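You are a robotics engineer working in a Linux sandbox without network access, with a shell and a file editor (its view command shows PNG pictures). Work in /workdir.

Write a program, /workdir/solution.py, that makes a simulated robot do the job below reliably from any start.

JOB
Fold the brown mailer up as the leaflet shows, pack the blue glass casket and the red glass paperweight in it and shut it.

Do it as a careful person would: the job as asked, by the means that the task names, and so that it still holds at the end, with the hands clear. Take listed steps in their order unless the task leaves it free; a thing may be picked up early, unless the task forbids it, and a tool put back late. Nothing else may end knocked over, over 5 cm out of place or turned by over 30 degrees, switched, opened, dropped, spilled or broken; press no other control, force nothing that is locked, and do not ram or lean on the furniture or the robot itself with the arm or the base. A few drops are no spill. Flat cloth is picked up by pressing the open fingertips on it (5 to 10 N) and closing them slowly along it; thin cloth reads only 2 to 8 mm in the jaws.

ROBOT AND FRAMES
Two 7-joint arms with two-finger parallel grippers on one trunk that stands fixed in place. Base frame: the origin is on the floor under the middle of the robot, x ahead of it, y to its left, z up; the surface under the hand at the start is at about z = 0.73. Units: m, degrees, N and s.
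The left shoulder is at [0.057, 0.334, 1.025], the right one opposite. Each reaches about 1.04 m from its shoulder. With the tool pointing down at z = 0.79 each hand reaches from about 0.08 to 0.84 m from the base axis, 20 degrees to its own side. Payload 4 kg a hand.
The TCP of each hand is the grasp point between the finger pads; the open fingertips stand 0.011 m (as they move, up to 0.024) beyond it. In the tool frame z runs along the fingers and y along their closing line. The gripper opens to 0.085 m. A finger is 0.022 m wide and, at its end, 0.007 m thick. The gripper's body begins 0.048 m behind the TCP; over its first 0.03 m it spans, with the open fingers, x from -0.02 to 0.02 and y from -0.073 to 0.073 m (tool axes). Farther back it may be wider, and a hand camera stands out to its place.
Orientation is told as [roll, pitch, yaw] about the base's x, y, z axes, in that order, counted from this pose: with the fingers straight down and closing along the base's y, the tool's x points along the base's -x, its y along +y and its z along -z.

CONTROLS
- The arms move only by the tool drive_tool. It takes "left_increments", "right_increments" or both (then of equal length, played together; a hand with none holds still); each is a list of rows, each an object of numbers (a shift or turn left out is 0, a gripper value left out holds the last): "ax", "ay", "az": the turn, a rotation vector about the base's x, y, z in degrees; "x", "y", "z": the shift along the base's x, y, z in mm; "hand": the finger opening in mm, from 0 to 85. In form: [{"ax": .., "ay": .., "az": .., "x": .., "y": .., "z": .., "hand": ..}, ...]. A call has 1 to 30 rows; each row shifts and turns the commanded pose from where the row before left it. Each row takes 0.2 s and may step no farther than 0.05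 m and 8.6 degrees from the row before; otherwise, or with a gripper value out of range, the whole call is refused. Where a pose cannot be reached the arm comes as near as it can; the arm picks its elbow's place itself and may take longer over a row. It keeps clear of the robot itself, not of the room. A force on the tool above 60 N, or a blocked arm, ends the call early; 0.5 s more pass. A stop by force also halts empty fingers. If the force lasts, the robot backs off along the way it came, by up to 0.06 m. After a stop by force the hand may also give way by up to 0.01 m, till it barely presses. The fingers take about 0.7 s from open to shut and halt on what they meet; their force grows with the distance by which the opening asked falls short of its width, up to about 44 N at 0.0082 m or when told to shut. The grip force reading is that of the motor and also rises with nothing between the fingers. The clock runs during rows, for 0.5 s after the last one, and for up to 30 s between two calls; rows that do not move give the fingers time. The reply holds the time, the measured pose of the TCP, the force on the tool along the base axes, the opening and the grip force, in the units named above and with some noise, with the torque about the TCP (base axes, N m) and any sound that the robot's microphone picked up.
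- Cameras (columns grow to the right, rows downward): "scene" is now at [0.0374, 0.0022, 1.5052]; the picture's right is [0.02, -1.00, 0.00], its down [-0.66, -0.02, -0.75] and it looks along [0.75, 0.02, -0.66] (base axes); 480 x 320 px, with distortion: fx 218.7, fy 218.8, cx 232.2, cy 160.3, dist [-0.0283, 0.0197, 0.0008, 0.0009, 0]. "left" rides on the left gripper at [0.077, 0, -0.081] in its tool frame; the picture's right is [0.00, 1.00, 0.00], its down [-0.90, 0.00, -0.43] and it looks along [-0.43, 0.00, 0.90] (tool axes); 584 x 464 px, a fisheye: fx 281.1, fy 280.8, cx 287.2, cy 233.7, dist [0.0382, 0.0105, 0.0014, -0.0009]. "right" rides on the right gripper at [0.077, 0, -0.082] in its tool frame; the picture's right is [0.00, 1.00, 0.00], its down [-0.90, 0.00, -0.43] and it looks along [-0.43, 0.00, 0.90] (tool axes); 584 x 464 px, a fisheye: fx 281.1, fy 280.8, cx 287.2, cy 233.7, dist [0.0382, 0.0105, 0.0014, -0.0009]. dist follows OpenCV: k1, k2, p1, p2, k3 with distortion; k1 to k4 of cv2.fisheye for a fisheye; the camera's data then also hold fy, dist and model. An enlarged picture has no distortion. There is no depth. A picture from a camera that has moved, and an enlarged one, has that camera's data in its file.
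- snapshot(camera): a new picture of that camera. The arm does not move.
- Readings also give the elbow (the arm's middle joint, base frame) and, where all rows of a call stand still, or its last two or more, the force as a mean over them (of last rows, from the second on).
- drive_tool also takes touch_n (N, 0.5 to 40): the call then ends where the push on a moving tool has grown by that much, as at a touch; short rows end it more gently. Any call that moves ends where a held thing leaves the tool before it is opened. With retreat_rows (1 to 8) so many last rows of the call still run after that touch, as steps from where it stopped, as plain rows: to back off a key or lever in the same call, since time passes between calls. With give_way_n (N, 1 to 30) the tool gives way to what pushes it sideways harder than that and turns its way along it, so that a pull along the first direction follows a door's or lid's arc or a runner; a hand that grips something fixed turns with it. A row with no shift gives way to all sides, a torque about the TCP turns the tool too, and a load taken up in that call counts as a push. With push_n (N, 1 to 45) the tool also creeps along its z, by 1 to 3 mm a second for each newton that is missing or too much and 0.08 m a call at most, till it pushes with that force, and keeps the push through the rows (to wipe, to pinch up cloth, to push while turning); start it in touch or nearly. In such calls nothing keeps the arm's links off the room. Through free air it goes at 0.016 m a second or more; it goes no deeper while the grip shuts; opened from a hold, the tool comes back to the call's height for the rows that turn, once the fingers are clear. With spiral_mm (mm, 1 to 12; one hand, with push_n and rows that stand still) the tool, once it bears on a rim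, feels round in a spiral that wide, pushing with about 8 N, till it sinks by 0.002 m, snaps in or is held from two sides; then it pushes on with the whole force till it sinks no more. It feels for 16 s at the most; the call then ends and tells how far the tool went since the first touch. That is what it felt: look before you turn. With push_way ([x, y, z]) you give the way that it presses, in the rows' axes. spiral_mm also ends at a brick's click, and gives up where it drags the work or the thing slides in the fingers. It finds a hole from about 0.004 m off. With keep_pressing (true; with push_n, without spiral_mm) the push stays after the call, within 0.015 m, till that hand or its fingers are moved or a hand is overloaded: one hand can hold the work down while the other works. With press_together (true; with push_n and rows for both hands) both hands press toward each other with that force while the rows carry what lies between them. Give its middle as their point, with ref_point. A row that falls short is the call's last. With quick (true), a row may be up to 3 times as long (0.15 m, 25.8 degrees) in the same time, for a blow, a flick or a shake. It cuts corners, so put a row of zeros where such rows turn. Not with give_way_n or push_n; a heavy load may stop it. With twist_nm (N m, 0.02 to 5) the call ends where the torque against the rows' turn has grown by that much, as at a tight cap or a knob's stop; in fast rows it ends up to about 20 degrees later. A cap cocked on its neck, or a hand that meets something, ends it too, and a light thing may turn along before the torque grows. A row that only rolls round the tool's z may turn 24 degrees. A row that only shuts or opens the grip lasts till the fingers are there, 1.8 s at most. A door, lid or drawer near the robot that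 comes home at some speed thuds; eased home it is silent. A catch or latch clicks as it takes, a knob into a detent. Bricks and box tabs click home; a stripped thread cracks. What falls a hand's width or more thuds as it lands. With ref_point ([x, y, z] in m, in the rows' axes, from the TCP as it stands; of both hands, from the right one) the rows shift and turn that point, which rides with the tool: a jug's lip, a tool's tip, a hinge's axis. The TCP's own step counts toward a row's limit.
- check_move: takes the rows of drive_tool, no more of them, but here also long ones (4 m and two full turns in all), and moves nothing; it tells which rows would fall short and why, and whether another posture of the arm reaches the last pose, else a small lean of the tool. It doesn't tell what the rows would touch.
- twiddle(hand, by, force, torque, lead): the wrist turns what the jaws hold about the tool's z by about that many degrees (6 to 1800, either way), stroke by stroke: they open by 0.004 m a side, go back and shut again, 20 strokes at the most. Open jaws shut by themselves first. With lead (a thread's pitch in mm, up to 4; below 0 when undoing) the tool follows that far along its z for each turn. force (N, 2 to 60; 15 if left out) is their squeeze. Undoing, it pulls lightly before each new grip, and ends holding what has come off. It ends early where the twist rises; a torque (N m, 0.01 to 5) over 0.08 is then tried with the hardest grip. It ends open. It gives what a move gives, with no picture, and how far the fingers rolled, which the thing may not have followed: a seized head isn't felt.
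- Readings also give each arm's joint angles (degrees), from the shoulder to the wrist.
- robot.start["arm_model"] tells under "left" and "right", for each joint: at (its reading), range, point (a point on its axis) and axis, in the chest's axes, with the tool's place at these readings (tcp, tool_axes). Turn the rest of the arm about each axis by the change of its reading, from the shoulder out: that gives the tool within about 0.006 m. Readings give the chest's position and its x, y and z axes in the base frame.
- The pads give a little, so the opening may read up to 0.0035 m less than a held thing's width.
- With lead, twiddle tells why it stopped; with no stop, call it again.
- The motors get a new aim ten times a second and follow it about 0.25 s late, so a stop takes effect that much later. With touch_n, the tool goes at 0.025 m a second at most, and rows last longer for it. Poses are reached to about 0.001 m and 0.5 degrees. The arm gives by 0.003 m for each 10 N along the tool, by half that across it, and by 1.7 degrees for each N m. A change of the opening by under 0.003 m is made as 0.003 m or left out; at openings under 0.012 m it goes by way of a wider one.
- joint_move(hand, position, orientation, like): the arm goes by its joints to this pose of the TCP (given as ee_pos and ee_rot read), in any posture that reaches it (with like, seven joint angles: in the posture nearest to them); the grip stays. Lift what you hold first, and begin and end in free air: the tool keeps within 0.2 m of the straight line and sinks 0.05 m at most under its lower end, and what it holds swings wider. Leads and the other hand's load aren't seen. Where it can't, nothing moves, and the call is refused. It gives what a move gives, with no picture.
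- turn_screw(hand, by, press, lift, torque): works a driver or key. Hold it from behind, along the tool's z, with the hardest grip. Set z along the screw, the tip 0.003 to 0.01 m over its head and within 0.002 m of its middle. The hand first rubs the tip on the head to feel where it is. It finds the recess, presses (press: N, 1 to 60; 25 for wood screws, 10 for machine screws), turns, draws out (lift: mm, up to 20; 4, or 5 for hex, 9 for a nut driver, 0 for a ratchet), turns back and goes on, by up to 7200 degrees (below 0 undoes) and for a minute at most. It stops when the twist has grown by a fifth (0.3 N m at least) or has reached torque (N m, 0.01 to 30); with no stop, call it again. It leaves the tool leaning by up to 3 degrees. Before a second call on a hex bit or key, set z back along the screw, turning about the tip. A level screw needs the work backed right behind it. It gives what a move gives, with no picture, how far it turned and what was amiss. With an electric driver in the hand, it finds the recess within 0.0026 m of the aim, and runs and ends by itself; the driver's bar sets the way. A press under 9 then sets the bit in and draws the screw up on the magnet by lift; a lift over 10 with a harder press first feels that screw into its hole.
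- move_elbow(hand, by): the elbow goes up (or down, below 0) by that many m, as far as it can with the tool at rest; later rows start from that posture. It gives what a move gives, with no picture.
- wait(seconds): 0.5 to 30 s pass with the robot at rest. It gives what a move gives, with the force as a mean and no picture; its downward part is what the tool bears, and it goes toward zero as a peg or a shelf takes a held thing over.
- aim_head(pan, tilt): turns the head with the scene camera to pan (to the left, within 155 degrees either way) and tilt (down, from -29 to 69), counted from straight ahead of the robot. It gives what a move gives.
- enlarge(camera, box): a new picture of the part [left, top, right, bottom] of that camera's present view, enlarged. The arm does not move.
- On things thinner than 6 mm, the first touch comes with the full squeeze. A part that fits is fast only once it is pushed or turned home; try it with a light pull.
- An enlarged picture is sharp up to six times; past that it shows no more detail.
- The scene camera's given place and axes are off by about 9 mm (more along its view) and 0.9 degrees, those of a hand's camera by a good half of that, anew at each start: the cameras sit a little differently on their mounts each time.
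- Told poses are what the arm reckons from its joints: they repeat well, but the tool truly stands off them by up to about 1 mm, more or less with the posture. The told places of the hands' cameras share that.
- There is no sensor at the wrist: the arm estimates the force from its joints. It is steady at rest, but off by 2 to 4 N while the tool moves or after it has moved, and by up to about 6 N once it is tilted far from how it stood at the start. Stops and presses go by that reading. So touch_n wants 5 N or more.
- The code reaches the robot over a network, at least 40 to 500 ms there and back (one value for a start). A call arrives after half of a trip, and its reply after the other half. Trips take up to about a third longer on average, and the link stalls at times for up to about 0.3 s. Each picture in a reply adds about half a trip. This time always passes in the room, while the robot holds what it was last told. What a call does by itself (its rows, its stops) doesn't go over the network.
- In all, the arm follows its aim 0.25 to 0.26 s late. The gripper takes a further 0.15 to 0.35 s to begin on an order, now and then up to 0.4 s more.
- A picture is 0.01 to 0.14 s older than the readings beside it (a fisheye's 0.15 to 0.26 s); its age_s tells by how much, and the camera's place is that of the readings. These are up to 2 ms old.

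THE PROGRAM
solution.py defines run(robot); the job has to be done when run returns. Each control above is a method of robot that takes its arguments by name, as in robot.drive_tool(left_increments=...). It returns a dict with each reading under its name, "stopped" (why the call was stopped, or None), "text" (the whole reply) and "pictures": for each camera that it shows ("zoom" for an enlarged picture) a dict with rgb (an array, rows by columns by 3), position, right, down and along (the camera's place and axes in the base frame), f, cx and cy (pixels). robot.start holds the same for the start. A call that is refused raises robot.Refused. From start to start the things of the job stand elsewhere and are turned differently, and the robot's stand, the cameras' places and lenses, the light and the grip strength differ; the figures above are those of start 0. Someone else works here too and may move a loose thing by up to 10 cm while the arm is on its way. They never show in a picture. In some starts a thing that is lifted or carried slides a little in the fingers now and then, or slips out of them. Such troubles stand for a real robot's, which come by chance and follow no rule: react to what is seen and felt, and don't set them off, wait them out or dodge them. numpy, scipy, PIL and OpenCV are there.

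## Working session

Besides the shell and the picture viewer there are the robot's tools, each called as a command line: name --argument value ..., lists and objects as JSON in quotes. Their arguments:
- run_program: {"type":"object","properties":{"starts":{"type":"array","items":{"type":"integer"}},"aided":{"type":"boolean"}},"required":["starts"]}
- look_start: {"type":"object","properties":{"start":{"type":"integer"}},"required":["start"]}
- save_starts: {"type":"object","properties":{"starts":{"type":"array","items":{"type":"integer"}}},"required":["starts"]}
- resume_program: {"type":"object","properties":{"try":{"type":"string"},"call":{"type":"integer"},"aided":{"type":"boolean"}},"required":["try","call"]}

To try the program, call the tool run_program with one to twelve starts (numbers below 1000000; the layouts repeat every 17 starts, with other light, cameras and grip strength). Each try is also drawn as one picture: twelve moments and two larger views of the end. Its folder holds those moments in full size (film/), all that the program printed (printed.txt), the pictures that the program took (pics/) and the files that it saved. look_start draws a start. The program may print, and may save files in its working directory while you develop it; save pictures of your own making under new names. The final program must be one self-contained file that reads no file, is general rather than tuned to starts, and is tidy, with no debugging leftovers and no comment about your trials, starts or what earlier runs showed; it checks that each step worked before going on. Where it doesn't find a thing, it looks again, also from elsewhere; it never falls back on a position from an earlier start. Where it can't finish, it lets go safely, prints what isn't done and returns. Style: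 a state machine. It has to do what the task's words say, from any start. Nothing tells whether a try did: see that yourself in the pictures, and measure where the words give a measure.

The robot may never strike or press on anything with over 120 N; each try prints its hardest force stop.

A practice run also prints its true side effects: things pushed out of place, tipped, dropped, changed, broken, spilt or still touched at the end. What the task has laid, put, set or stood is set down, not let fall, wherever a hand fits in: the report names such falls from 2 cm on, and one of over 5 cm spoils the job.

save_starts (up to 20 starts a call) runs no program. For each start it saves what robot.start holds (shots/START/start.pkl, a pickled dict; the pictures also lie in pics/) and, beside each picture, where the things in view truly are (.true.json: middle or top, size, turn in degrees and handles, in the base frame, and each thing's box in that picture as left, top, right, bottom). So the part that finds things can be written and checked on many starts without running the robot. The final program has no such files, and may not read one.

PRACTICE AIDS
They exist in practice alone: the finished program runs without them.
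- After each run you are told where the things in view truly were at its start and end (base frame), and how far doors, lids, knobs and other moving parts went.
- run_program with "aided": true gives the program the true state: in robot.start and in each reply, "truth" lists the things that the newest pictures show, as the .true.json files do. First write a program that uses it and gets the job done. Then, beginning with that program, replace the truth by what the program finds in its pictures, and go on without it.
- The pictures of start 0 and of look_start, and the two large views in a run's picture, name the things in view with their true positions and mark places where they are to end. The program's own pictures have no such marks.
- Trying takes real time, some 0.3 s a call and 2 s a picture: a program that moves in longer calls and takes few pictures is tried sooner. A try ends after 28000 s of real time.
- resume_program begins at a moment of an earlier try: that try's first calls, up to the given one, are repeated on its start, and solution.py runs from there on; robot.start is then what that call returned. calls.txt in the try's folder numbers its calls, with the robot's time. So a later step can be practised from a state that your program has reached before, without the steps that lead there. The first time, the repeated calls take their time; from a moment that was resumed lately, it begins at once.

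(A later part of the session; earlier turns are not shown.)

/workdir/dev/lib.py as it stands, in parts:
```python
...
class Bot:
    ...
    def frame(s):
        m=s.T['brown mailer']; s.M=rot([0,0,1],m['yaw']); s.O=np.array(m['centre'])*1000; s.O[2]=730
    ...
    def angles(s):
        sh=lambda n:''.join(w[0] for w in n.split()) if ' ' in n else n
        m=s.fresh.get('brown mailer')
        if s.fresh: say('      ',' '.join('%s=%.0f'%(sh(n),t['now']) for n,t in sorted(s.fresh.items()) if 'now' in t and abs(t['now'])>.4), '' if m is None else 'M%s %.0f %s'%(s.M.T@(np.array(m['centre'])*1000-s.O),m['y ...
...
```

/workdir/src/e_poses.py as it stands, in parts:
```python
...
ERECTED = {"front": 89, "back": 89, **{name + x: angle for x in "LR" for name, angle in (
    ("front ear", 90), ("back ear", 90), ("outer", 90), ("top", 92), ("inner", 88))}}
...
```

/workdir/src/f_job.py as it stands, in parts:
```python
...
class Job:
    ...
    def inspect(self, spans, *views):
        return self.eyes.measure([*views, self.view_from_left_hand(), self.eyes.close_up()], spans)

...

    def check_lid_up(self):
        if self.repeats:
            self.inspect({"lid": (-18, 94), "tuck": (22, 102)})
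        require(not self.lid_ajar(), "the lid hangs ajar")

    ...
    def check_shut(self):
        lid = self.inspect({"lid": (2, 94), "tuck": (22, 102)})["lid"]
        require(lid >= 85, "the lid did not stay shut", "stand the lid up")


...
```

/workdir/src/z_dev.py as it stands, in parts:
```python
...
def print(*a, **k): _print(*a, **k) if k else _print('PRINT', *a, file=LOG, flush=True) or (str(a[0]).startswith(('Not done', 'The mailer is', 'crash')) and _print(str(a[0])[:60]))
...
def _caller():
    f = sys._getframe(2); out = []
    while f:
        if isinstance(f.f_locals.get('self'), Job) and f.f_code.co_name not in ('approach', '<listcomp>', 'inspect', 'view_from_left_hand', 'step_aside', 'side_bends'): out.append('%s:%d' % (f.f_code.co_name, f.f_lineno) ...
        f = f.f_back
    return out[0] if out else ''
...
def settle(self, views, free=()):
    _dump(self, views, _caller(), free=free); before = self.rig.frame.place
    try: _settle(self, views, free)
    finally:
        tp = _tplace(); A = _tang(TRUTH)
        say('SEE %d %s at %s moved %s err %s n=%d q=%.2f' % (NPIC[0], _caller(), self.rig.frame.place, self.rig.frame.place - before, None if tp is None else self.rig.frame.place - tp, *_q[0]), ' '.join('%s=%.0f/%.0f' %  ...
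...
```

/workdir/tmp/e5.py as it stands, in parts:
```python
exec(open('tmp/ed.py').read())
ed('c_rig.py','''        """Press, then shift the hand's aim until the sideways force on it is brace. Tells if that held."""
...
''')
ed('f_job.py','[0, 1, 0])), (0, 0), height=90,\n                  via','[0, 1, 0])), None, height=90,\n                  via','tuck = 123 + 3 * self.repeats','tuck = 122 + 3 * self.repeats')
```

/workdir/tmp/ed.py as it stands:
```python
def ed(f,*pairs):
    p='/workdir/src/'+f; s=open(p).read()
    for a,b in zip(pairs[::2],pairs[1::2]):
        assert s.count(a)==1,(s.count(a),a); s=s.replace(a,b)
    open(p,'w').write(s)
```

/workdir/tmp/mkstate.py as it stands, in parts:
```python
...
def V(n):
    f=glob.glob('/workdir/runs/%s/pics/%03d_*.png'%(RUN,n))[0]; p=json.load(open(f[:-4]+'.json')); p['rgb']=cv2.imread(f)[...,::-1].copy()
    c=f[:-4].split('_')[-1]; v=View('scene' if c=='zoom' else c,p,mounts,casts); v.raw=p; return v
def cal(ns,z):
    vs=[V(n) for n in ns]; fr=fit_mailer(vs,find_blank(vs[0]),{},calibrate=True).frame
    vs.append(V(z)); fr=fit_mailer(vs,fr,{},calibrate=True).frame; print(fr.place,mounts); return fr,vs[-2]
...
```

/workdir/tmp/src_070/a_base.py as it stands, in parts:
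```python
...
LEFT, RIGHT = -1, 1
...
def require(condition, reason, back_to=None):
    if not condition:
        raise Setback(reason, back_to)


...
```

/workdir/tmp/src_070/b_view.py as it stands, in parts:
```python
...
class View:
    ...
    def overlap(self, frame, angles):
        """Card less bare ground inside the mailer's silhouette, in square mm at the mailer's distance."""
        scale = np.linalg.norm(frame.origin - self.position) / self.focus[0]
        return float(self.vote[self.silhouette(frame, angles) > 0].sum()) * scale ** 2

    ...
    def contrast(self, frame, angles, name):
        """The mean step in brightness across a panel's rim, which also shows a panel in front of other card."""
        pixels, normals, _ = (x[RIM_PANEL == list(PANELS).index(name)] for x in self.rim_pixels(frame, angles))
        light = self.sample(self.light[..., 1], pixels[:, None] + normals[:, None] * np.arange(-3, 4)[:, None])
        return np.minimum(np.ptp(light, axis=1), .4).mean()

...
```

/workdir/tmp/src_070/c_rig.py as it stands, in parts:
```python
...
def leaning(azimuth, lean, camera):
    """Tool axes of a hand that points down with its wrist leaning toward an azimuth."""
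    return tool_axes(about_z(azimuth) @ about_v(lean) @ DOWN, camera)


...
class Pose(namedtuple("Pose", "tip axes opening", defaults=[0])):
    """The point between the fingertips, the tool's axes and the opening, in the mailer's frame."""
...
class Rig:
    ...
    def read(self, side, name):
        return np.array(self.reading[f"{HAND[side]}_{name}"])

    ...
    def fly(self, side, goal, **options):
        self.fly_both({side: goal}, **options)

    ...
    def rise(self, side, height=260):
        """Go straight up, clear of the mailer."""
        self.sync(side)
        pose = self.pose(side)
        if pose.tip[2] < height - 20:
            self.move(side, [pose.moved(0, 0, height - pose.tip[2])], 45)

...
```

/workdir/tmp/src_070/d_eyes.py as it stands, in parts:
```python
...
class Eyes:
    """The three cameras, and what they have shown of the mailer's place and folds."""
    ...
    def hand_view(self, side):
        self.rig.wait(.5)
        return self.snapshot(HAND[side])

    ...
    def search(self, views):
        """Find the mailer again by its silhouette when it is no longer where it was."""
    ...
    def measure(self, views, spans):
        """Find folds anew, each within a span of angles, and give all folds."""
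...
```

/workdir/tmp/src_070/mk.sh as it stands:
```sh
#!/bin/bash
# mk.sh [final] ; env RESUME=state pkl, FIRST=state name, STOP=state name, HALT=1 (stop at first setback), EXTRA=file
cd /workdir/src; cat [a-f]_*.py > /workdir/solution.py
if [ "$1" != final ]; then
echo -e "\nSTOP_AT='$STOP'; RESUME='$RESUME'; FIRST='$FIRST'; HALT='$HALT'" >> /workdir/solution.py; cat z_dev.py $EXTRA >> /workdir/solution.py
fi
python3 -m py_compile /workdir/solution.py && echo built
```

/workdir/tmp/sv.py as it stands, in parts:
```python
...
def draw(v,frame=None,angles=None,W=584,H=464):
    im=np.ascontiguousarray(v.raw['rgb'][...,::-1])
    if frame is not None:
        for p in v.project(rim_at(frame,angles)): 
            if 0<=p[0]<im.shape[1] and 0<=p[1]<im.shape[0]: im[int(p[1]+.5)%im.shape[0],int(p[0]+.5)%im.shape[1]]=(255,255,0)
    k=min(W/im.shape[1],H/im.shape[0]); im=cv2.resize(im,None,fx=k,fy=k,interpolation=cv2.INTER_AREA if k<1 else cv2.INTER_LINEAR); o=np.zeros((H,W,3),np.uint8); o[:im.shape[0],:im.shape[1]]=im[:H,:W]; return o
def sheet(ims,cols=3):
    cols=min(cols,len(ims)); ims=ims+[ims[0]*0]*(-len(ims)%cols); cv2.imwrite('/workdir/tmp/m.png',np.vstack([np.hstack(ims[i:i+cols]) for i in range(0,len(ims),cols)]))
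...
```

```bash
cd /workdir; ls runs/068_start120/pics | grep png | head -42 | tr '\n' ' '; cat > tmp/st120.py <<'E'
exec(open('/workdir/tmp/mkstate.py').read()); RUN='068_start120'
P=sorted(f.split('/')[-1][:-4] for f in glob.glob('/workdir/runs/%s/pics/*.png'%RUN))
hand=[p.split('_')[1] for p in P]; V(6)
for i in range(3,len(P)):
    if hand[i:i+8]==['left']*3+['right']*3+['scene','zoom']: ns=[int(p[:3]) for p in P[i:i+8]]; fr,w=cal(ns[:7],ns[7])
class R: pass
rig=R(); rig.frame=fr; E=Eyes(rig); E.mounts=mounts; E.casts=casts; E.overview=lambda: w
E.angles={**ERECTED,'tuck':55,'wingR':87,'wingL':87}; vs=[V(667),V(669)]; rig.frame=E.search(vs)
for ns in ([667,669],[673,674],[681,682]): E.settle([V(n) for n in ns]); print(ns,rig.frame.place)
E.angles.update(lid=90,tuck=90); ims=[]
for ns in ([698,700],[710,712],[734,736]):
    vs=[V(n) for n in ns]
    print({a:round(sum(v.overlap(rig.frame,{**E.angles,'lid':a})+1200*v.contrast(rig.frame,{**E.angles,'lid':a},'lid') for v in vs)) for a in range(74,95,4)})
    A=E.measure(vs,{"lid": (2, 94), "tuck": (22, 102)}); print(rig.frame.place,A['lid'],A['tuck']); ims+=[draw(v,rig.frame,A) for v in vs]; E.angles.update(lid=90,tuck=90)
sheet(ims[:4],2)
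E
python3 tmp/st120.py; grep -h "SEE.*check_shut" runs/06[03]*/log.txt | grep -o "li=[^ ]*" | tr '\n' ' '
```

```text
000_left.png 000_right.png 000_scene.png 006_scene.png 010_left.png 015_left.png 019_left.png 025_right.png 029_right.png 034_right.png 037_scene.png 038_zoom.png 042_left.png 044_right.png 045_zoom.png 046_scene.png 056_zoom.png 060_left.png 065_left.png 070_left.png 075_right.png 079_right.png 084_right.png 086_scene.png 087_zoom.png 088_zoom.png 091_right.png 093_zoom.png 094_scene.png 101_left.png 102_zoom.png 120_left.png 122_zoom.png 128_right.png 129_zoom.png 137_left.png 138_zoom.png 156_left.png 158_zoom.png 162_left.png 163_zoom.png 172_right.png [594.  282.3 -96.1] {'scene': array([ 7.4,  3.7, -8.3, -0.1, -1. , -0.7]), 'left': array([-3.3,  2.5, -5.2,  0.4,  0.3, -0.4]), 'right': array([ 2.5,  3.7,  1.2,  0.3,  0.1, -1. ])}
[526.4 211.1 -87.5] {'scene': array([ 5.6,  1.6, -8.6, -0.2, -1. , -0.7]), 'left': array([-3.6,  2. , -4.7,  0.3,  0.4, -0.5]), 'right': array([ 2.2,  3. ,  1.2,  0.3,  0.1, -1. ])}
[667, 669] [530.8 129.4 -91.2]
[673, 674] [530.5 130.  -91.1]
[681, 682] [533.7 130.6 -90.3]
{74: 54878, 78: 55358, 82: 55335, 86: 55336, 90: 55300, 94: 55325}
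[529.6 129.8 -90.5] 73.07802624412635 90.0
{74: 55965, 78: 56419, 82: 56454, 86: 56470, 90: 56501, 94: 56594}
[529.2 129.8 -90.5] 93.9986440242727 83.18016063782468
{74: 55743, 78: 56150, 82: 56184, 86: 56195, 90: 56252, 94: 56328}
[529.5 130.6 -90.7] 94.28288605904204 83.3596915105671
li=90/91 li=90/91 li=90/91 li=91/91 li=90/91 li=90/91 li=90/91 li=90/91 li=90/91 li=90/91 li=90/91 li=90/91 li=90/91 li=90/92 li=90/91 li=90/91 
```

View /workdir/tmp/m.png

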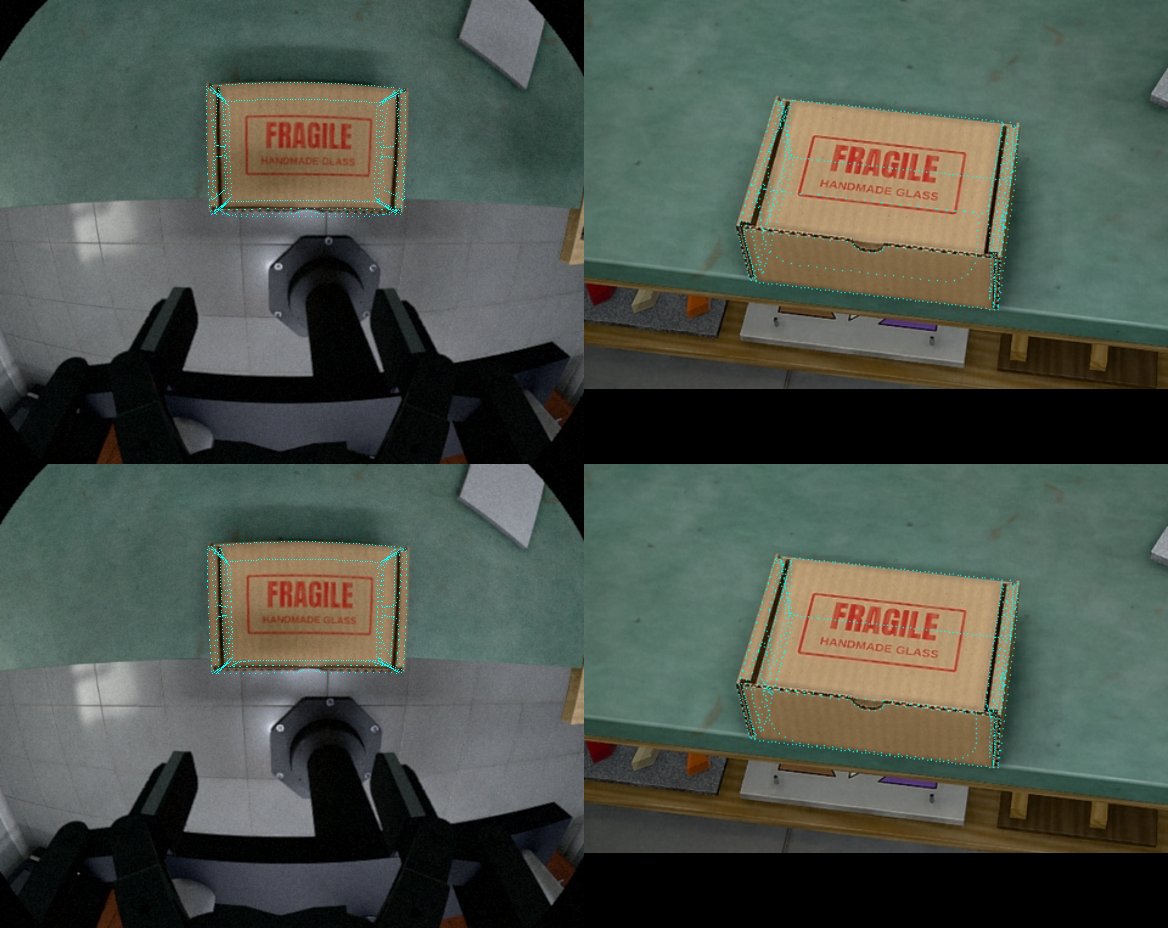

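```bash
cd /workdir; cat > tmp/e.py <<'E'
exec(open('tmp/ed.py').read())
ed('f_job.py','''    def check_lid_up(self):
        if self.repeats:
            self.inspect({"lid": (-18, 94), "tuck": (22, 102)})
''','''    def measure_lid(self):
        """The lid's angle, also from low at the side, where a lid that is nearly shut still stands out."""
        self.rig.rise(RIGHT, 150)
        self.rig.fly(RIGHT, Pose(np.array([230, -40, 130.0]), leaning(0, 55, [0, 1, 0])))
        return self.inspect({"lid": (-18, 94), "tuck": (22, 102)}, self.eyes.hand_view(RIGHT))["lid"]

    def check_lid_up(self):
        if self.repeats:
            self.measure_lid()
''','''        lid = self.inspect({"lid": (2, 94), "tuck": (22, 102)})["lid"]
        require(lid >= 85, "the lid did not stay shut", "stand the lid up")
''','''        require(self.measure_lid() >= 85, "the lid did not stay shut", "stand the lid up")
''')
E
python3 tmp/e.py; S=5 PLACE="[(445,195,-90),(480,265,-83),(548,212,-86)]" python3 src/mock.py; sed -i "s/'side_bends'):/'side_bends', 'measure_lid'):/" src/z_dev.py; src/mk.sh
```

```text
(445, 195, -90)
start 5
  UNREACH left [450. 366. 944.] [   3.    6.    6.  127. -172.  -25.  174.] roll_in:1535
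The mailer is folded, packed and shut.
  ok 421 calls 141 pics 953 s
(480, 265, -83)
start 5
  UNREACH left [464. 435. 944.] [ -23.    9.  -12.  123. -168.  -26.  174.] roll_in:1535
  UNREACH left [403. 384. 937.] [-26.   5. -17. 126.   1.  34. 175.] grab_wall:1196 approach:1161
  UNREACH left [420. 378. 899.] [-45.  18. -39. 123.  10.  33. 175.] release_wall:1203 step_aside:1155
The mailer is folded, packed and shut.
  ok 420 calls 141 pics 953 s
(548, 212, -86)
start 5
  UNREACH right [663.  87. 771.] [ 14.  96. -16.   4. -40.  93.   1.] fold_ears:1427
The mailer is folded, packed and shut.
  ok 424 calls 141 pics 953 s
built
```

run_program --starts '[114,115,116,120,26,31,42,43]' --aided true

```text
start 114: the program ran to its end; ended at 1420 s after 667 calls; force stops 0; side effects: none; picture: runs/072_start114/film.png
truly, at the start (base frame, m): brown mailer middle [0.455, 0.184, 0.731], turned -91.0 degrees; blue glass casket middle [0.563, -0.207, 0.752], turned -166.0 degrees; brown mailer inside top [0.459, 0.184, 0.733], turned -91.0 degrees; red glass paperweight middle [0.549, -0.103, 0.75], turned 92.0 degrees; brown mailer left outer wall middle [0.456, 0.307, 0.731], turned to -0.0 degrees (shut 90.0, open 0.0); brown mailer left back ear middle [0.545, 0.293, 0.731], turned to 0.0 degrees (shut 90.0, open 0.0); brown mailer left wall top middle [0.457, 0.344, 0.731], turned to 0.0 degrees (shut 90.0, open 0.0); brown mailer back wall middle [0.545, 0.183, 0.731], turned to -0.0 degrees (shut 90.0, open 0.0); brown mailer left front ear middle [0.367, 0.296, 0.731], turned to -0.0 degrees (shut 90.0, open 0.0); brown mailer left inner wall middle [0.457, 0.381, 0.731], turned to 0.0 degrees (shut 90.0, open 0.0); brown mailer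 front wall middle [0.364, 0.186, 0.731], turned to 0.0 degrees (shut 90.0, open 0.0); brown mailer left lid wing middle [0.635, 0.284, 0.731], turned to 0.0 degrees (shut 90.0, open 0.0); brown mailer lid middle [0.634, 0.182, 0.731], turned to -0.0 degrees (shut 90.0, open 0.0); order board middle [0.557, -0.162, 0.735], turned -172.0 degrees; brown mailer right inner wall middle [0.452, -0.012, 0.731], turned to 0.0 degrees (shut 90.0, open 0.0); brown mailer right back ear middle [0.542, 0.073, 0.731], turned to 0.0 degrees (shut 90.0, open 0.0)
truly, at the end (base frame, m): brown mailer middle [0.475, 0.137, 0.731], turned -87.0 degrees; brown mailer inside top [0.479, 0.138, 0.733], turned -87.0 degrees; blue glass wheel middle [0.501, -0.566, 0.748], turned 90.0 degrees; kaleidoscope barrel middle [0.499, -0.702, 0.795], turned -82.0 degrees; brown mailer left wall top middle [0.47, 0.223, 0.799], turned to 91.9 degrees (shut 90.0, open 0.0); order board middle [0.557, -0.162, 0.735], turned -172.0 degrees; brown mailer left outer wall middle [0.47, 0.226, 0.766], turned to 89.6 degrees (shut 90.0, open 0.0); brown mailer left front ear middle [0.438, 0.221, 0.764], turned to 89.5 degrees (shut 90.0, open 0.0); wheel board middle [0.573, -0.63, 0.741], turned -90.0 degrees; brown mailer left lid wing middle [0.472, 0.215, 0.772], turned to 89.1 degrees (shut 90.0, open 0.0); brown mailer left inner wall middle [0.47, 0.219, 0.766], turned to 87.5 degrees (shut 90.0, open 0.0); red glass wheel middle [0.645, -0.566, 0.748], turned 170.0 degrees
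truly, parts that move: brown mailer left outer wall turns from 90 (shut) to 0 (open) degrees: -0 at the start, -0 to 90.4 on the way, 89.6 at the end; brown mailer left back ear turns from 90 (shut) to 0 (open) degrees: 0 at the start, -43.2 to 149.7 on the way, 89.5 at the end; brown mailer left wall top turns from 90 (shut) to 0 (open) degrees: 0 at the start, -0.2 to 99.3 on the way, 91.9 at the end; brown mailer back wall turns from 90 (shut) to 0 (open) degrees: -0 at the start, -0 to 152.5 on the way, 91 at the end; brown mailer left front ear turns from 90 (shut) to 0 (open) degrees: -0 at the start, -31.5 to 148.9 on the way, 89.5 at the end; brown mailer left inner wall turns from 90 (shut) to 0 (open) degrees: 0 at the start, -0.1 to 109.9 on the way, 87.5 at the end; brown mailer front wall turns from 90 (shut) to 0 (open) degrees: 0 at the start, 0 to 149.6 on the way, 89.3 at the end; brown mailer left lid wing turns from 90 (shut) to 0 (open) degrees: 0 at the start, -10.4 to 151.9 on the way, 89.1 at the end
The mailer is folded, packed and shut.

start 115: the program ran to its end; ended at 1307 s after 658 calls; force stops 0; side effects: none; picture: runs/072_start115/film.png
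truly, at the start (base frame, m): brown mailer middle [0.621, 0.246, 0.731], turned -56.0 degrees; blue glass casket middle [0.663, -0.1, 0.752], turned 22.0 degrees; brown mailer inside top [0.625, 0.248, 0.733], turned -56.0 degrees; red glass paperweight middle [0.692, -0.201, 0.75], turned -80.0 degrees; order board middle [0.675, -0.143, 0.735], turned 16.0 degrees; brown mailer left front ear middle [0.486, 0.288, 0.731], turned to -0.0 degrees (shut 90.0, open 0.0); brown mailer left wall top middle [0.532, 0.379, 0.731], turned to 0.0 degrees (shut 90.0, open 0.0); brown mailer left outer wall middle [0.553, 0.348, 0.731], turned to -0.0 degrees (shut 90.0, open 0.0); brown mailer left inner wall middle [0.512, 0.409, 0.731], turned to 0.0 degrees (shut 90.0, open 0.0); brown mailer front wall middle [0.547, 0.196, 0.731], turned to 0.0 degrees (shut 90.0, open 0.0); brown mailer left back ear middle [0.634, 0.387, 0.731], turned to 0.0 degrees (shut 90.0, open 0.0); brown mailer back wall middle [0.697, 0.297, 0.731], turned to -0.0 degrees (shut 90.0, open 0.0); brown mailer right front ear middle [0.609, 0.105, 0.731], turned to -0.0 degrees (shut 90.0, open 0.0); brown mailer right outer wall middle [0.69, 0.145, 0.731], turned to -0.0 degrees (shut 90.0, open 0.0); brown mailer left lid wing middle [0.713, 0.431, 0.731], turned to 0.0 degrees (shut 90.0, open 0.0); brown mailer right inner wall middle [0.731, 0.083, 0.731], turned to 0.0 degrees (shut 90.0, open 0.0)
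truly, at the end (base frame, m): brown mailer middle [0.539, 0.152, 0.731], turned -88.0 degrees; brown mailer inside top [0.543, 0.152, 0.733], turned -88.0 degrees; brown mailer left wall top middle [0.535, 0.237, 0.799], turned to 91.4 degrees (shut 90.0, open 0.0); brown mailer left front ear middle [0.504, 0.235, 0.764], turned to 89.5 degrees (shut 90.0, open 0.0); brown mailer left outer wall middle [0.535, 0.24, 0.766], turned to 89.6 degrees (shut 90.0, open 0.0); brown mailer left inner wall middle [0.536, 0.233, 0.766], turned to 88.0 degrees (shut 90.0, open 0.0); brown mailer left lid wing middle [0.537, 0.229, 0.772], turned to 89.1 degrees (shut 90.0, open 0.0); blue glass wheel middle [0.701, -0.566, 0.748], turned 90.0 degrees
truly, parts that move: brown mailer left front ear turns from 90 (shut) to 0 (open) degrees: -0 at the start, -30.4 to 147.7 on the way, 89.5 at the end; brown mailer left wall top turns from 90 (shut) to 0 (open) degrees: 0 at the start, -0.1 to 98.1 on the way, 91.4 at the end; brown mailer left outer wall turns from 90 (shut) to 0 (open) degrees: -0 at the start, -0 to 90.4 on the way, 89.6 at the end; brown mailer left inner wall turns from 90 (shut) to 0 (open) degrees: 0 at the start, -0.1 to 110.4 on the way, 88 at the end; brown mailer front wall turns from 90 (shut) to 0 (open) degrees: 0 at the start, 0 to 149.3 on the way, 89.3 at the end; brown mailer left back ear turns from 90 (shut) to 0 (open) degrees: 0 at the start, -31.5 to 147.5 on the way, 89.5 at the end; brown mailer back wall turns from 90 (shut) to 0 (open) degrees: -0 at the start, -0 to 149.4 on the way, 91.1 at the end; brown mailer right front ear turns from 90 (shut) to 0 (open) degrees: -0 at the start, -30.4 to 147.8 on the way, 89.5 at the end
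The mailer is folded, packed and shut.

start 116: the program ran to its end; ended at 1484 s after 671 calls; force stops 0; side effects: none; picture: runs/072_start116/film.png
truly, at the start (base frame, m): brown mailer middle [0.399, 0.079, 0.731], turned -58.0 degrees; blue glass casket middle [0.539, -0.22, 0.752], turned -71.0 degrees; brown mailer inside top [0.403, 0.081, 0.733], turned -58.0 degrees; red glass paperweight middle [0.437, -0.245, 0.75], turned -173.0 degrees; brown mailer lid middle [0.551, 0.175, 0.731], turned to -0.0 degrees (shut 90.0, open 0.0); brown mailer back wall middle [0.476, 0.127, 0.731], turned to -0.0 degrees (shut 90.0, open 0.0); brown mailer left lid wing middle [0.496, 0.261, 0.731], turned to 0.0 degrees (shut 90.0, open 0.0); order board middle [0.495, -0.231, 0.735], turned -77.0 degrees; brown mailer left back ear middle [0.415, 0.219, 0.731], turned to 0.0 degrees (shut 90.0, open 0.0); brown mailer tuck flap middle [0.623, 0.22, 0.731], turned to -0.0 degrees (shut 90.0, open 0.0); brown mailer right lid wing middle [0.605, 0.088, 0.731], turned to 0.0 degrees (shut 90.0, open 0.0); brown mailer right back ear middle [0.533, 0.033, 0.731], turned to 0.0 degrees (shut 90.0, open 0.0); brown mailer right inner wall middle [0.505, -0.087, 0.731], turned to 0.0 degrees (shut 90.0, open 0.0); brown mailer left outer wall middle [0.333, 0.182, 0.731], turned to -0.0 degrees (shut 90.0, open 0.0); brown mailer right wall top middle [0.485, -0.056, 0.731], turned to 0.0 degrees (shut 90.0, open 0.0); brown mailer left wall top middle [0.313, 0.213, 0.731], turned to -0.0 degrees (shut 90.0, open 0.0)
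truly, at the end (base frame, m): brown mailer middle [0.475, 0.131, 0.731], turned -88.0 degrees; order board middle [0.495, -0.231, 0.735], turned -77.0 degrees; brown mailer left wall top middle [0.472, 0.217, 0.799], turned to 90.6 degrees (shut 90.0, open 0.0); brown mailer left front ear middle [0.441, 0.216, 0.764], turned to 89.5 degrees (shut 90.0, open 0.0); brown mailer left outer wall middle [0.472, 0.22, 0.766], turned to 89.6 degrees (shut 90.0, open 0.0); brown mailer left inner wall middle [0.472, 0.213, 0.766], turned to 88.8 degrees (shut 90.0, open 0.0); brown mailer left lid wing middle [0.474, 0.209, 0.772], turned to 89.1 degrees (shut 90.0, open 0.0); blue glass wheel middle [0.501, -0.716, 0.748], turned 90.0 degrees
truly, parts that move: brown mailer lid turns from 90 (shut) to 0 (open) degrees: -0 at the start, -2.9 to 91.5 on the way, 91.4 at the end; brown mailer back wall turns from 90 (shut) to 0 (open) degrees: -0 at the start, -0 to 152.6 on the way, 91 at the end; brown mailer left lid wing turns from 90 (shut) to 0 (open) degrees: 0 at the start, -11.1 to 150.6 on the way, 89.1 at the end; brown mailer left back ear turns from 90 (shut) to 0 (open) degrees: 0 at the start, -43.8 to 149.9 on the way, 89.5 at the end; brown mailer tuck flap turns from 90 (shut) to 0 (open) degrees: -0 at the start, -0.2 to 121.6 on the way, 88.2 at the end; brown mailer right lid wing turns from 90 (shut) to 0 (open) degrees: 0 at the start, 0 to 150.8 on the way, 88.6 at the end; brown mailer right back ear turns from 90 (shut) to 0 (open) degrees: 0 at the start, -43.8 to 146 on the way, 89.5 at the end; brown mailer right inner wall turns from 90 (shut) to 0 (open) degrees: 0 at the start, 0 to 110.2 on the way, 89.2 at the end
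The mailer is folded, packed and shut.

start 120: the program ran to its end; ended at 1461 s after 661 calls; force stops 0; side effects: none; picture: runs/072_start120/film.png
truly, at the start (base frame, m): brown mailer middle [0.595, 0.282, 0.731], turned -95.0 degrees; blue glass casket middle [0.717, -0.137, 0.752], turned 73.0 degrees; brown mailer inside top [0.599, 0.281, 0.733], turned -95.0 degrees; red glass paperweight middle [0.813, -0.178, 0.75], turned -29.0 degrees; brown mailer front wall middle [0.505, 0.29, 0.731], turned to 0.0 degrees (shut 90.0, open 0.0); brown mailer left front ear middle [0.517, 0.4, 0.731], turned to -0.0 degrees (shut 90.0, open 0.0); brown mailer left outer wall middle [0.607, 0.404, 0.731], turned to -0.0 degrees (shut 90.0, open 0.0); brown mailer right front ear middle [0.496, 0.18, 0.731], turned to -0.0 degrees (shut 90.0, open 0.0); brown mailer back wall middle [0.685, 0.273, 0.731], turned to -0.0 degrees (shut 90.0, open 0.0); brown mailer right outer wall middle [0.584, 0.16, 0.731], turned to -0.0 degrees (shut 90.0, open 0.0); brown mailer left wall top middle [0.61, 0.441, 0.731], turned to 0.0 degrees (shut 90.0, open 0.0); brown mailer left back ear middle [0.694, 0.383, 0.731], turned to 0.0 degrees (shut 90.0, open 0.0); brown mailer right wall top middle [0.58, 0.123, 0.731], turned to 0.0 degrees (shut 90.0, open 0.0); brown mailer right back ear middle [0.673, 0.164, 0.731], turned to 0.0 degrees (shut 90.0, open 0.0); brown mailer left inner wall middle [0.614, 0.477, 0.731], turned to 0.0 degrees (shut 90.0, open 0.0); brown mailer right inner wall middle [0.577, 0.086, 0.731], turned to 0.0 degrees (shut 90.0, open 0.0)
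truly, at the end (base frame, m): brown mailer middle [0.532, 0.132, 0.731], turned -90.0 degrees; brown mailer inside top [0.536, 0.132, 0.733], turned -90.0 degrees; brown mailer left wall top middle [0.532, 0.217, 0.799], turned to 91.2 degrees (shut 90.0, open 0.0); brown mailer left outer wall middle [0.532, 0.22, 0.766], turned to 89.6 degrees (shut 90.0, open 0.0); brown mailer left inner wall middle [0.532, 0.213, 0.766], turned to 88.2 degrees (shut 90.0, open 0.0); brown mailer left lid wing middle [0.533, 0.209, 0.772], turned to 89.1 degrees (shut 90.0, open 0.0); blue glass wheel middle [0.701, -0.566, 0.748], turned 90.0 degrees
truly, parts that move: brown mailer front wall turns from 90 (shut) to 0 (open) degrees: 0 at the start, -0.3 to 148.5 on the way, 89.3 at the end; brown mailer left front ear turns from 90 (shut) to 0 (open) degrees: -0 at the start, -27.8 to 149.1 on the way, 89.5 at the end; brown mailer left outer wall turns from 90 (shut) to 0 (open) degrees: -0 at the start, -0 to 90.4 on the way, 89.6 at the end; brown mailer right front ear turns from 90 (shut) to 0 (open) degrees: -0 at the start, -27.8 to 149.1 on the way, 89.5 at the end; brown mailer back wall turns from 90 (shut) to 0 (open) degrees: -0 at the start, -0 to 150.6 on the way, 91 at the end; brown mailer right outer wall turns from 90 (shut) to 0 (open) degrees: -0 at the start, -0.2 to 91.4 on the way, 89.6 at the end; brown mailer left wall top turns from 90 (shut) to 0 (open) degrees: 0 at the start, -0.1 to 99.3 on the way, 91.2 at the end; brown mailer left back ear turns from 90 (shut) to 0 (open) degrees: 0 at the start, -36.1 to 146.3 on the way, 89.5 at the end
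The mailer is folded, packed and shut.

start 26: the program ran to its end; ended at 1405 s after 720 calls; force stops 0; side effects: none; picture: runs/072_start26/film.png
truly, at the start (base frame, m): brown mailer middle [0.509, 0.243, 0.731], turned -107.0 degrees; blue glass casket middle [0.517, -0.1, 0.752], turned 105.0 degrees; brown mailer inside top [0.512, 0.242, 0.733], turned -107.0 degrees; red glass paperweight middle [0.621, -0.083, 0.75], turned 3.0 degrees; order board middle [0.561, -0.092, 0.735], turned 99.0 degrees; brown mailer front wall middle [0.422, 0.269, 0.731], turned to 0.0 degrees (shut 90.0, open 0.0); brown mailer left front ear middle [0.455, 0.374, 0.731], turned to -0.0 degrees (shut 90.0, open 0.0); brown mailer left outer wall middle [0.544, 0.36, 0.731], turned to -0.0 degrees (shut 90.0, open 0.0); brown mailer right inner wall middle [0.453, 0.054, 0.731], turned to 0.0 degrees (shut 90.0, open 0.0); brown mailer right front ear middle [0.392, 0.163, 0.731], turned to -0.0 degrees (shut 90.0, open 0.0); brown mailer back wall middle [0.596, 0.217, 0.731], turned to -0.0 degrees (shut 90.0, open 0.0); brown mailer right outer wall middle [0.474, 0.125, 0.731], turned to -0.0 degrees (shut 90.0, open 0.0); brown mailer left wall top middle [0.554, 0.396, 0.731], turned to 0.0 degrees (shut 90.0, open 0.0); brown mailer left back ear middle [0.625, 0.323, 0.731], turned to 0.0 degrees (shut 90.0, open 0.0); brown mailer right wall top middle [0.463, 0.09, 0.731], turned to 0.0 degrees (shut 90.0, open 0.0); brown mailer right back ear middle [0.563, 0.112, 0.731], turned to 0.0 degrees (shut 90.0, open 0.0)
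truly, at the end (base frame, m): brown mailer middle [0.477, 0.159, 0.731], turned -82.0 degrees; brown mailer inside top [0.481, 0.159, 0.733], turned -82.0 degrees; brown mailer left wall top middle [0.465, 0.243, 0.8], turned to 89.8 degrees (shut 90.0, open 0.0); blue glass wheel middle [0.601, -0.566, 0.748], turned 90.0 degrees; brown mailer left outer wall middle [0.465, 0.246, 0.766], turned to 89.6 degrees (shut 90.0, open 0.0); brown mailer left front ear middle [0.434, 0.238, 0.764], turned to 89.5 degrees (shut 90.0, open 0.0); brown mailer left lid wing middle [0.468, 0.236, 0.772], turned to 89.1 degrees (shut 90.0, open 0.0); brown mailer left inner wall middle [0.466, 0.239, 0.766], turned to 89.6 degrees (shut 90.0, open 0.0); kaleidoscope barrel middle [0.599, -0.701, 0.795], turned -82.0 degrees; brown mailer lid middle [0.478, 0.159, 0.797], turned to 91.4 degrees (shut 90.0, open 0.0); order board middle [0.561, -0.092, 0.735], turned 99.0 degrees
truly, parts that move: brown mailer front wall turns from 90 (shut) to 0 (open) degrees: 0 at the start, 0 to 149.8 on the way, 89.3 at the end; brown mailer left front ear turns from 90 (shut) to 0 (open) degrees: -0 at the start, -32.3 to 147.7 on the way, 89.5 at the end; brown mailer left outer wall turns from 90 (shut) to 0 (open) degrees: -0 at the start, -0 to 90.4 on the way, 89.6 at the end; brown mailer right inner wall turns from 90 (shut) to 0 (open) degrees: 0 at the start, 0 to 110.4 on the way, 90.3 at the end; brown mailer right front ear turns from 90 (shut) to 0 (open) degrees: -0 at the start, -32.3 to 147.7 on the way, 89.5 at the end; brown mailer back wall turns from 90 (shut) to 0 (open) degrees: -0 at the start, -0 to 151.1 on the way, 91 at the end; brown mailer right outer wall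 turns from 90 (shut) to 0 (open) degrees: -0 at the start, -0.6 to 91.5 on the way, 89.6 at the end; brown mailer left wall top turns from 90 (shut) to 0 (open) degrees: 0 at the start, -0.1 to 98.4 on the way, 89.8 at the end
The mailer is folded, packed and shut.

start 31: the program ran to its end; ended at 1408 s after 677 calls; force stops 0; side effects: none; picture: runs/072_start31/film.png
truly, at the start (base frame, m): brown mailer middle [0.399, 0.079, 0.731], turned -58.0 degrees; blue glass casket middle [0.539, -0.22, 0.752], turned -71.0 degrees; brown mailer inside top [0.403, 0.081, 0.733], turned -58.0 degrees; red glass paperweight middle [0.437, -0.245, 0.75], turned -173.0 degrees; order board middle [0.495, -0.231, 0.735], turned -77.0 degrees; brown mailer lid middle [0.551, 0.175, 0.731], turned to -0.0 degrees (shut 90.0, open 0.0); brown mailer back wall middle [0.476, 0.127, 0.731], turned to -0.0 degrees (shut 90.0, open 0.0); brown mailer right lid wing middle [0.605, 0.088, 0.731], turned to 0.0 degrees (shut 90.0, open 0.0); brown mailer left lid wing middle [0.496, 0.261, 0.731], turned to 0.0 degrees (shut 90.0, open 0.0); brown mailer right back ear middle [0.533, 0.033, 0.731], turned to 0.0 degrees (shut 90.0, open 0.0); brown mailer tuck flap middle [0.623, 0.22, 0.731], turned to -0.0 degrees (shut 90.0, open 0.0); brown mailer left back ear middle [0.415, 0.219, 0.731], turned to 0.0 degrees (shut 90.0, open 0.0); brown mailer right outer wall middle [0.465, -0.025, 0.731], turned to -0.0 degrees (shut 90.0, open 0.0); brown mailer right inner wall middle [0.505, -0.087, 0.731], turned to 0.0 degrees (shut 90.0, open 0.0); brown mailer left outer wall middle [0.333, 0.182, 0.731], turned to -0.0 degrees (shut 90.0, open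 0.0); brown mailer right wall top middle [0.485, -0.056, 0.731], turned to 0.0 degrees (shut 90.0, open 0.0)
truly, at the end (base frame, m): brown mailer middle [0.476, 0.128, 0.731], turned -88.0 degrees; order board middle [0.495, -0.231, 0.735], turned -77.0 degrees; brown mailer left wall top middle [0.473, 0.213, 0.799], turned to 90.6 degrees (shut 90.0, open 0.0); brown mailer left front ear middle [0.442, 0.212, 0.764], turned to 89.5 degrees (shut 90.0, open 0.0); brown mailer left outer wall middle [0.473, 0.216, 0.766], turned to 89.6 degrees (shut 90.0, open 0.0); brown mailer left inner wall middle [0.473, 0.209, 0.766], turned to 88.8 degrees (shut 90.0, open 0.0); brown mailer left lid wing middle [0.475, 0.205, 0.772], turned to 89.1 degrees (shut 90.0, open 0.0); blue glass wheel middle [0.501, -0.716, 0.748], turned 90.0 degrees
truly, parts that move: brown mailer lid turns from 90 (shut) to 0 (open) degrees: -0 at the start, -2.8 to 91.4 on the way, 91.4 at the end; brown mailer back wall turns from 90 (shut) to 0 (open) degrees: -0 at the start, -0 to 151.9 on the way, 91 at the end; brown mailer right lid wing turns from 90 (shut) to 0 (open) degrees: 0 at the start, 0 to 147.2 on the way, 88.3 at the end; brown mailer left lid wing turns from 90 (shut) to 0 (open) degrees: 0 at the start, -10.7 to 151 on the way, 89.1 at the end; brown mailer right back ear turns from 90 (shut) to 0 (open) degrees: 0 at the start, -41 to 144.7 on the way, 89.5 at the end; brown mailer tuck flap turns from 90 (shut) to 0 (open) degrees: -0 at the start, -1.2 to 119.4 on the way, 88.2 at the end; brown mailer left back ear turns from 90 (shut) to 0 (open) degrees: 0 at the start, -41 to 149.6 on the way, 89.5 at the end; brown mailer right outer wall turns from 90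 (shut) to 0 (open) degrees: -0 at the start, -1 to 91.2 on the way, 89.6 at the end
The mailer is folded, packed and shut.

start 42: the program ran to its end; ended at 1765 s after 734 calls; force stops 0; side effects: none; picture: runs/072_start42/film.png
truly, at the start (base frame, m): brown mailer middle [0.593, 0.281, 0.731], turned -57.0 degrees; blue glass casket middle [0.686, -0.049, 0.752], turned 11.0 degrees; brown mailer inside top [0.597, 0.283, 0.733], turned -57.0 degrees; red glass paperweight middle [0.695, -0.153, 0.75], turned -91.0 degrees; kaleidoscope barrel middle [0.649, -0.651, 0.795], turned -82.0 degrees; brown mailer front wall middle [0.518, 0.231, 0.731], turned to 0.0 degrees (shut 90.0, open 0.0); brown mailer left front ear middle [0.458, 0.324, 0.731], turned to -0.0 degrees (shut 90.0, open 0.0); brown mailer left outer wall middle [0.526, 0.383, 0.731], turned to -0.0 degrees (shut 90.0, open 0.0); blue glass wheel middle [0.651, -0.516, 0.748], turned 90.0 degrees; brown mailer left wall top middle [0.506, 0.415, 0.731], turned to 0.0 degrees (shut 90.0, open 0.0); brown mailer back wall middle [0.669, 0.331, 0.731], turned to -0.0 degrees (shut 90.0, open 0.0); brown mailer right front ear middle [0.579, 0.14, 0.731], turned to -0.0 degrees (shut 90.0, open 0.0); brown mailer left back ear middle [0.608, 0.422, 0.731], turned to 0.0 degrees (shut 90.0, open 0.0); brown mailer left inner wall middle [0.486, 0.445, 0.731], turned to 0.0 degrees (shut 90.0, open 0.0); brown mailer right outer wall middle [0.661, 0.178, 0.731], turned to -0.0 degrees (shut 90.0, open 0.0); brown mailer right wall top middle [0.681, 0.147, 0.731], turned to 0.0 degrees (shut 90.0, open 0.0)
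truly, at the end (base frame, m): brown mailer middle [0.482, 0.172, 0.731], turned -82.0 degrees; brown mailer inside top [0.486, 0.172, 0.733], turned -82.0 degrees; brown mailer left wall top middle [0.471, 0.256, 0.799], turned to 91.3 degrees (shut 90.0, open 0.0); brown mailer left outer wall middle [0.47, 0.259, 0.766], turned to 89.6 degrees (shut 90.0, open 0.0); brown mailer left front ear middle [0.44, 0.252, 0.764], turned to 89.5 degrees (shut 90.0, open 0.0); brown mailer left lid wing middle [0.474, 0.248, 0.772], turned to 89.1 degrees (shut 90.0, open 0.0); brown mailer left inner wall middle [0.471, 0.252, 0.766], turned to 88.1 degrees (shut 90.0, open 0.0); blue glass wheel middle [0.651, -0.516, 0.748], turned 90.0 degrees; kaleidoscope barrel middle [0.649, -0.651, 0.795], turned -82.0 degrees; brown mailer lid middle [0.483, 0.172, 0.797], turned to 91.4 degrees (shut 90.0, open 0.0); brown mailer front wall middle [0.426, 0.164, 0.765], turned to 89.4 degrees (shut 90.0, open 0.0); brown mailer tuck flap middle [0.429, 0.164, 0.764], turned to 88.2 degrees (shut 90.0, open 0.0)
truly, parts that move: brown mailer front wall turns from 90 (shut) to 0 (open) degrees: 0 at the start, -1.4 to 148.9 on the way, 89.4 at the end; brown mailer left front ear turns from 90 (shut) to 0 (open) degrees: -0 at the start, -28.9 to 146.9 on the way, 89.5 at the end; brown mailer left outer wall turns from 90 (shut) to 0 (open) degrees: -0 at the start, -0 to 90.4 on the way, 89.6 at the end; brown mailer left wall top turns from 90 (shut) to 0 (open) degrees: 0 at the start, -0.1 to 99.4 on the way, 91.3 at the end; brown mailer back wall turns from 90 (shut) to 0 (open) degrees: -0 at the start, -0.2 to 151.1 on the way, 90.9 at the end; brown mailer right front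 ear turns from 90 (shut) to 0 (open) degrees: -0 at the start, -28.9 to 147.3 on the way, 89.5 at the end; brown mailer left back ear turns from 90 (shut) to 0 (open) degrees: 0 at the start, -38 to 148.3 on the way, 89.5 at the end; brown mailer left inner wall turns from 90 (shut) to 0 (open) degrees: 0 at the start, -0.1 to 111 on the way, 88.1 at the end
The mailer is folded, packed and shut.

start 43: the program ran to its end; ended at 1384 s after 663 calls; force stops 0; side effects: none; picture: runs/072_start43/film.png
truly, at the start (base frame, m): brown mailer middle [0.509, 0.243, 0.731], turned -107.0 degrees; blue glass casket middle [0.517, -0.1, 0.752], turned 105.0 degrees; brown mailer inside top [0.512, 0.242, 0.733], turned -107.0 degrees; red glass paperweight middle [0.621, -0.083, 0.75], turned 3.0 degrees; order board middle [0.561, -0.092, 0.735], turned 99.0 degrees; brown mailer left front ear middle [0.455, 0.374, 0.731], turned to -0.0 degrees (shut 90.0, open 0.0); brown mailer front wall middle [0.422, 0.269, 0.731], turned to 0.0 degrees (shut 90.0, open 0.0); brown mailer left outer wall middle [0.544, 0.36, 0.731], turned to -0.0 degrees (shut 90.0, open 0.0); brown mailer right inner wall middle [0.453, 0.054, 0.731], turned to 0.0 degrees (shut 90.0, open 0.0); brown mailer left wall top middle [0.554, 0.396, 0.731], turned to 0.0 degrees (shut 90.0, open 0.0); brown mailer left inner wall middle [0.565, 0.431, 0.731], turned to 0.0 degrees (shut 90.0, open 0.0); brown mailer right wall top middle [0.463, 0.09, 0.731], turned to 0.0 degrees (shut 90.0, open 0.0); brown mailer right front ear middle [0.392, 0.163, 0.731], turned to -0.0 degrees (shut 90.0, open 0.0); brown mailer left back ear middle [0.625, 0.323, 0.731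], turned to 0.0 degrees (shut 90.0, open 0.0); brown mailer right back ear middle [0.563, 0.112, 0.731], turned to 0.0 degrees (shut 90.0, open 0.0); brown mailer back wall middle [0.596, 0.217, 0.731], turned to -0.0 degrees (shut 90.0, open 0.0)
truly, at the end (base frame, m): brown mailer middle [0.479, 0.16, 0.731], turned -81.0 degrees; brown mailer inside top [0.483, 0.161, 0.733], turned -81.0 degrees; brown mailer left wall top middle [0.466, 0.244, 0.799], turned to 91.1 degrees (shut 90.0, open 0.0); blue glass wheel middle [0.601, -0.566, 0.748], turned 90.0 degrees; brown mailer left outer wall middle [0.466, 0.248, 0.766], turned to 89.6 degrees (shut 90.0, open 0.0); brown mailer left front ear middle [0.435, 0.239, 0.764], turned to 89.5 degrees (shut 90.0, open 0.0); brown mailer left lid wing middle [0.469, 0.237, 0.772], turned to 89.1 degrees (shut 90.0, open 0.0); brown mailer left inner wall middle [0.467, 0.241, 0.766], turned to 88.3 degrees (shut 90.0, open 0.0); kaleidoscope barrel middle [0.599, -0.701, 0.795], turned -82.0 degrees; brown mailer lid middle [0.479, 0.16, 0.797], turned to 91.3 degrees (shut 90.0, open 0.0); order board middle [0.561, -0.092, 0.735], turned 99.0 degrees
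truly, parts that move: brown mailer left front ear turns from 90 (shut) to 0 (open) degrees: -0 at the start, -30 to 149.2 on the way, 89.5 at the end; brown mailer front wall turns from 90 (shut) to 0 (open) degrees: 0 at the start, 0 to 149.2 on the way, 89.3 at the end; brown mailer left outer wall turns from 90 (shut) to 0 (open) degrees: -0 at the start, -0 to 90.4 on the way, 89.6 at the end; brown mailer right inner wall turns from 90 (shut) to 0 (open) degrees: 0 at the start, 0 to 111.9 on the way, 86.6 at the end; brown mailer left wall top turns from 90 (shut) to 0 (open) degrees: 0 at the start, -0.1 to 98.2 on the way, 91.1 at the end; brown mailer left inner wall turns from 90 (shut) to 0 (open) degrees: 0 at the start, 0 to 110.4 on the way, 88.3 at the end; brown mailer right wall top turns from 90 (shut) to 0 (open) degrees: 0 at the start, -1 to 98.4 on the way, 93.6 at the end; brown mailer right front ear turns from 90 (shut) to 0 (open) degrees: -0 at the start, -30 to 148.4 on the way, 89.5 at the end
The mailer is folded, packed and shut.
```

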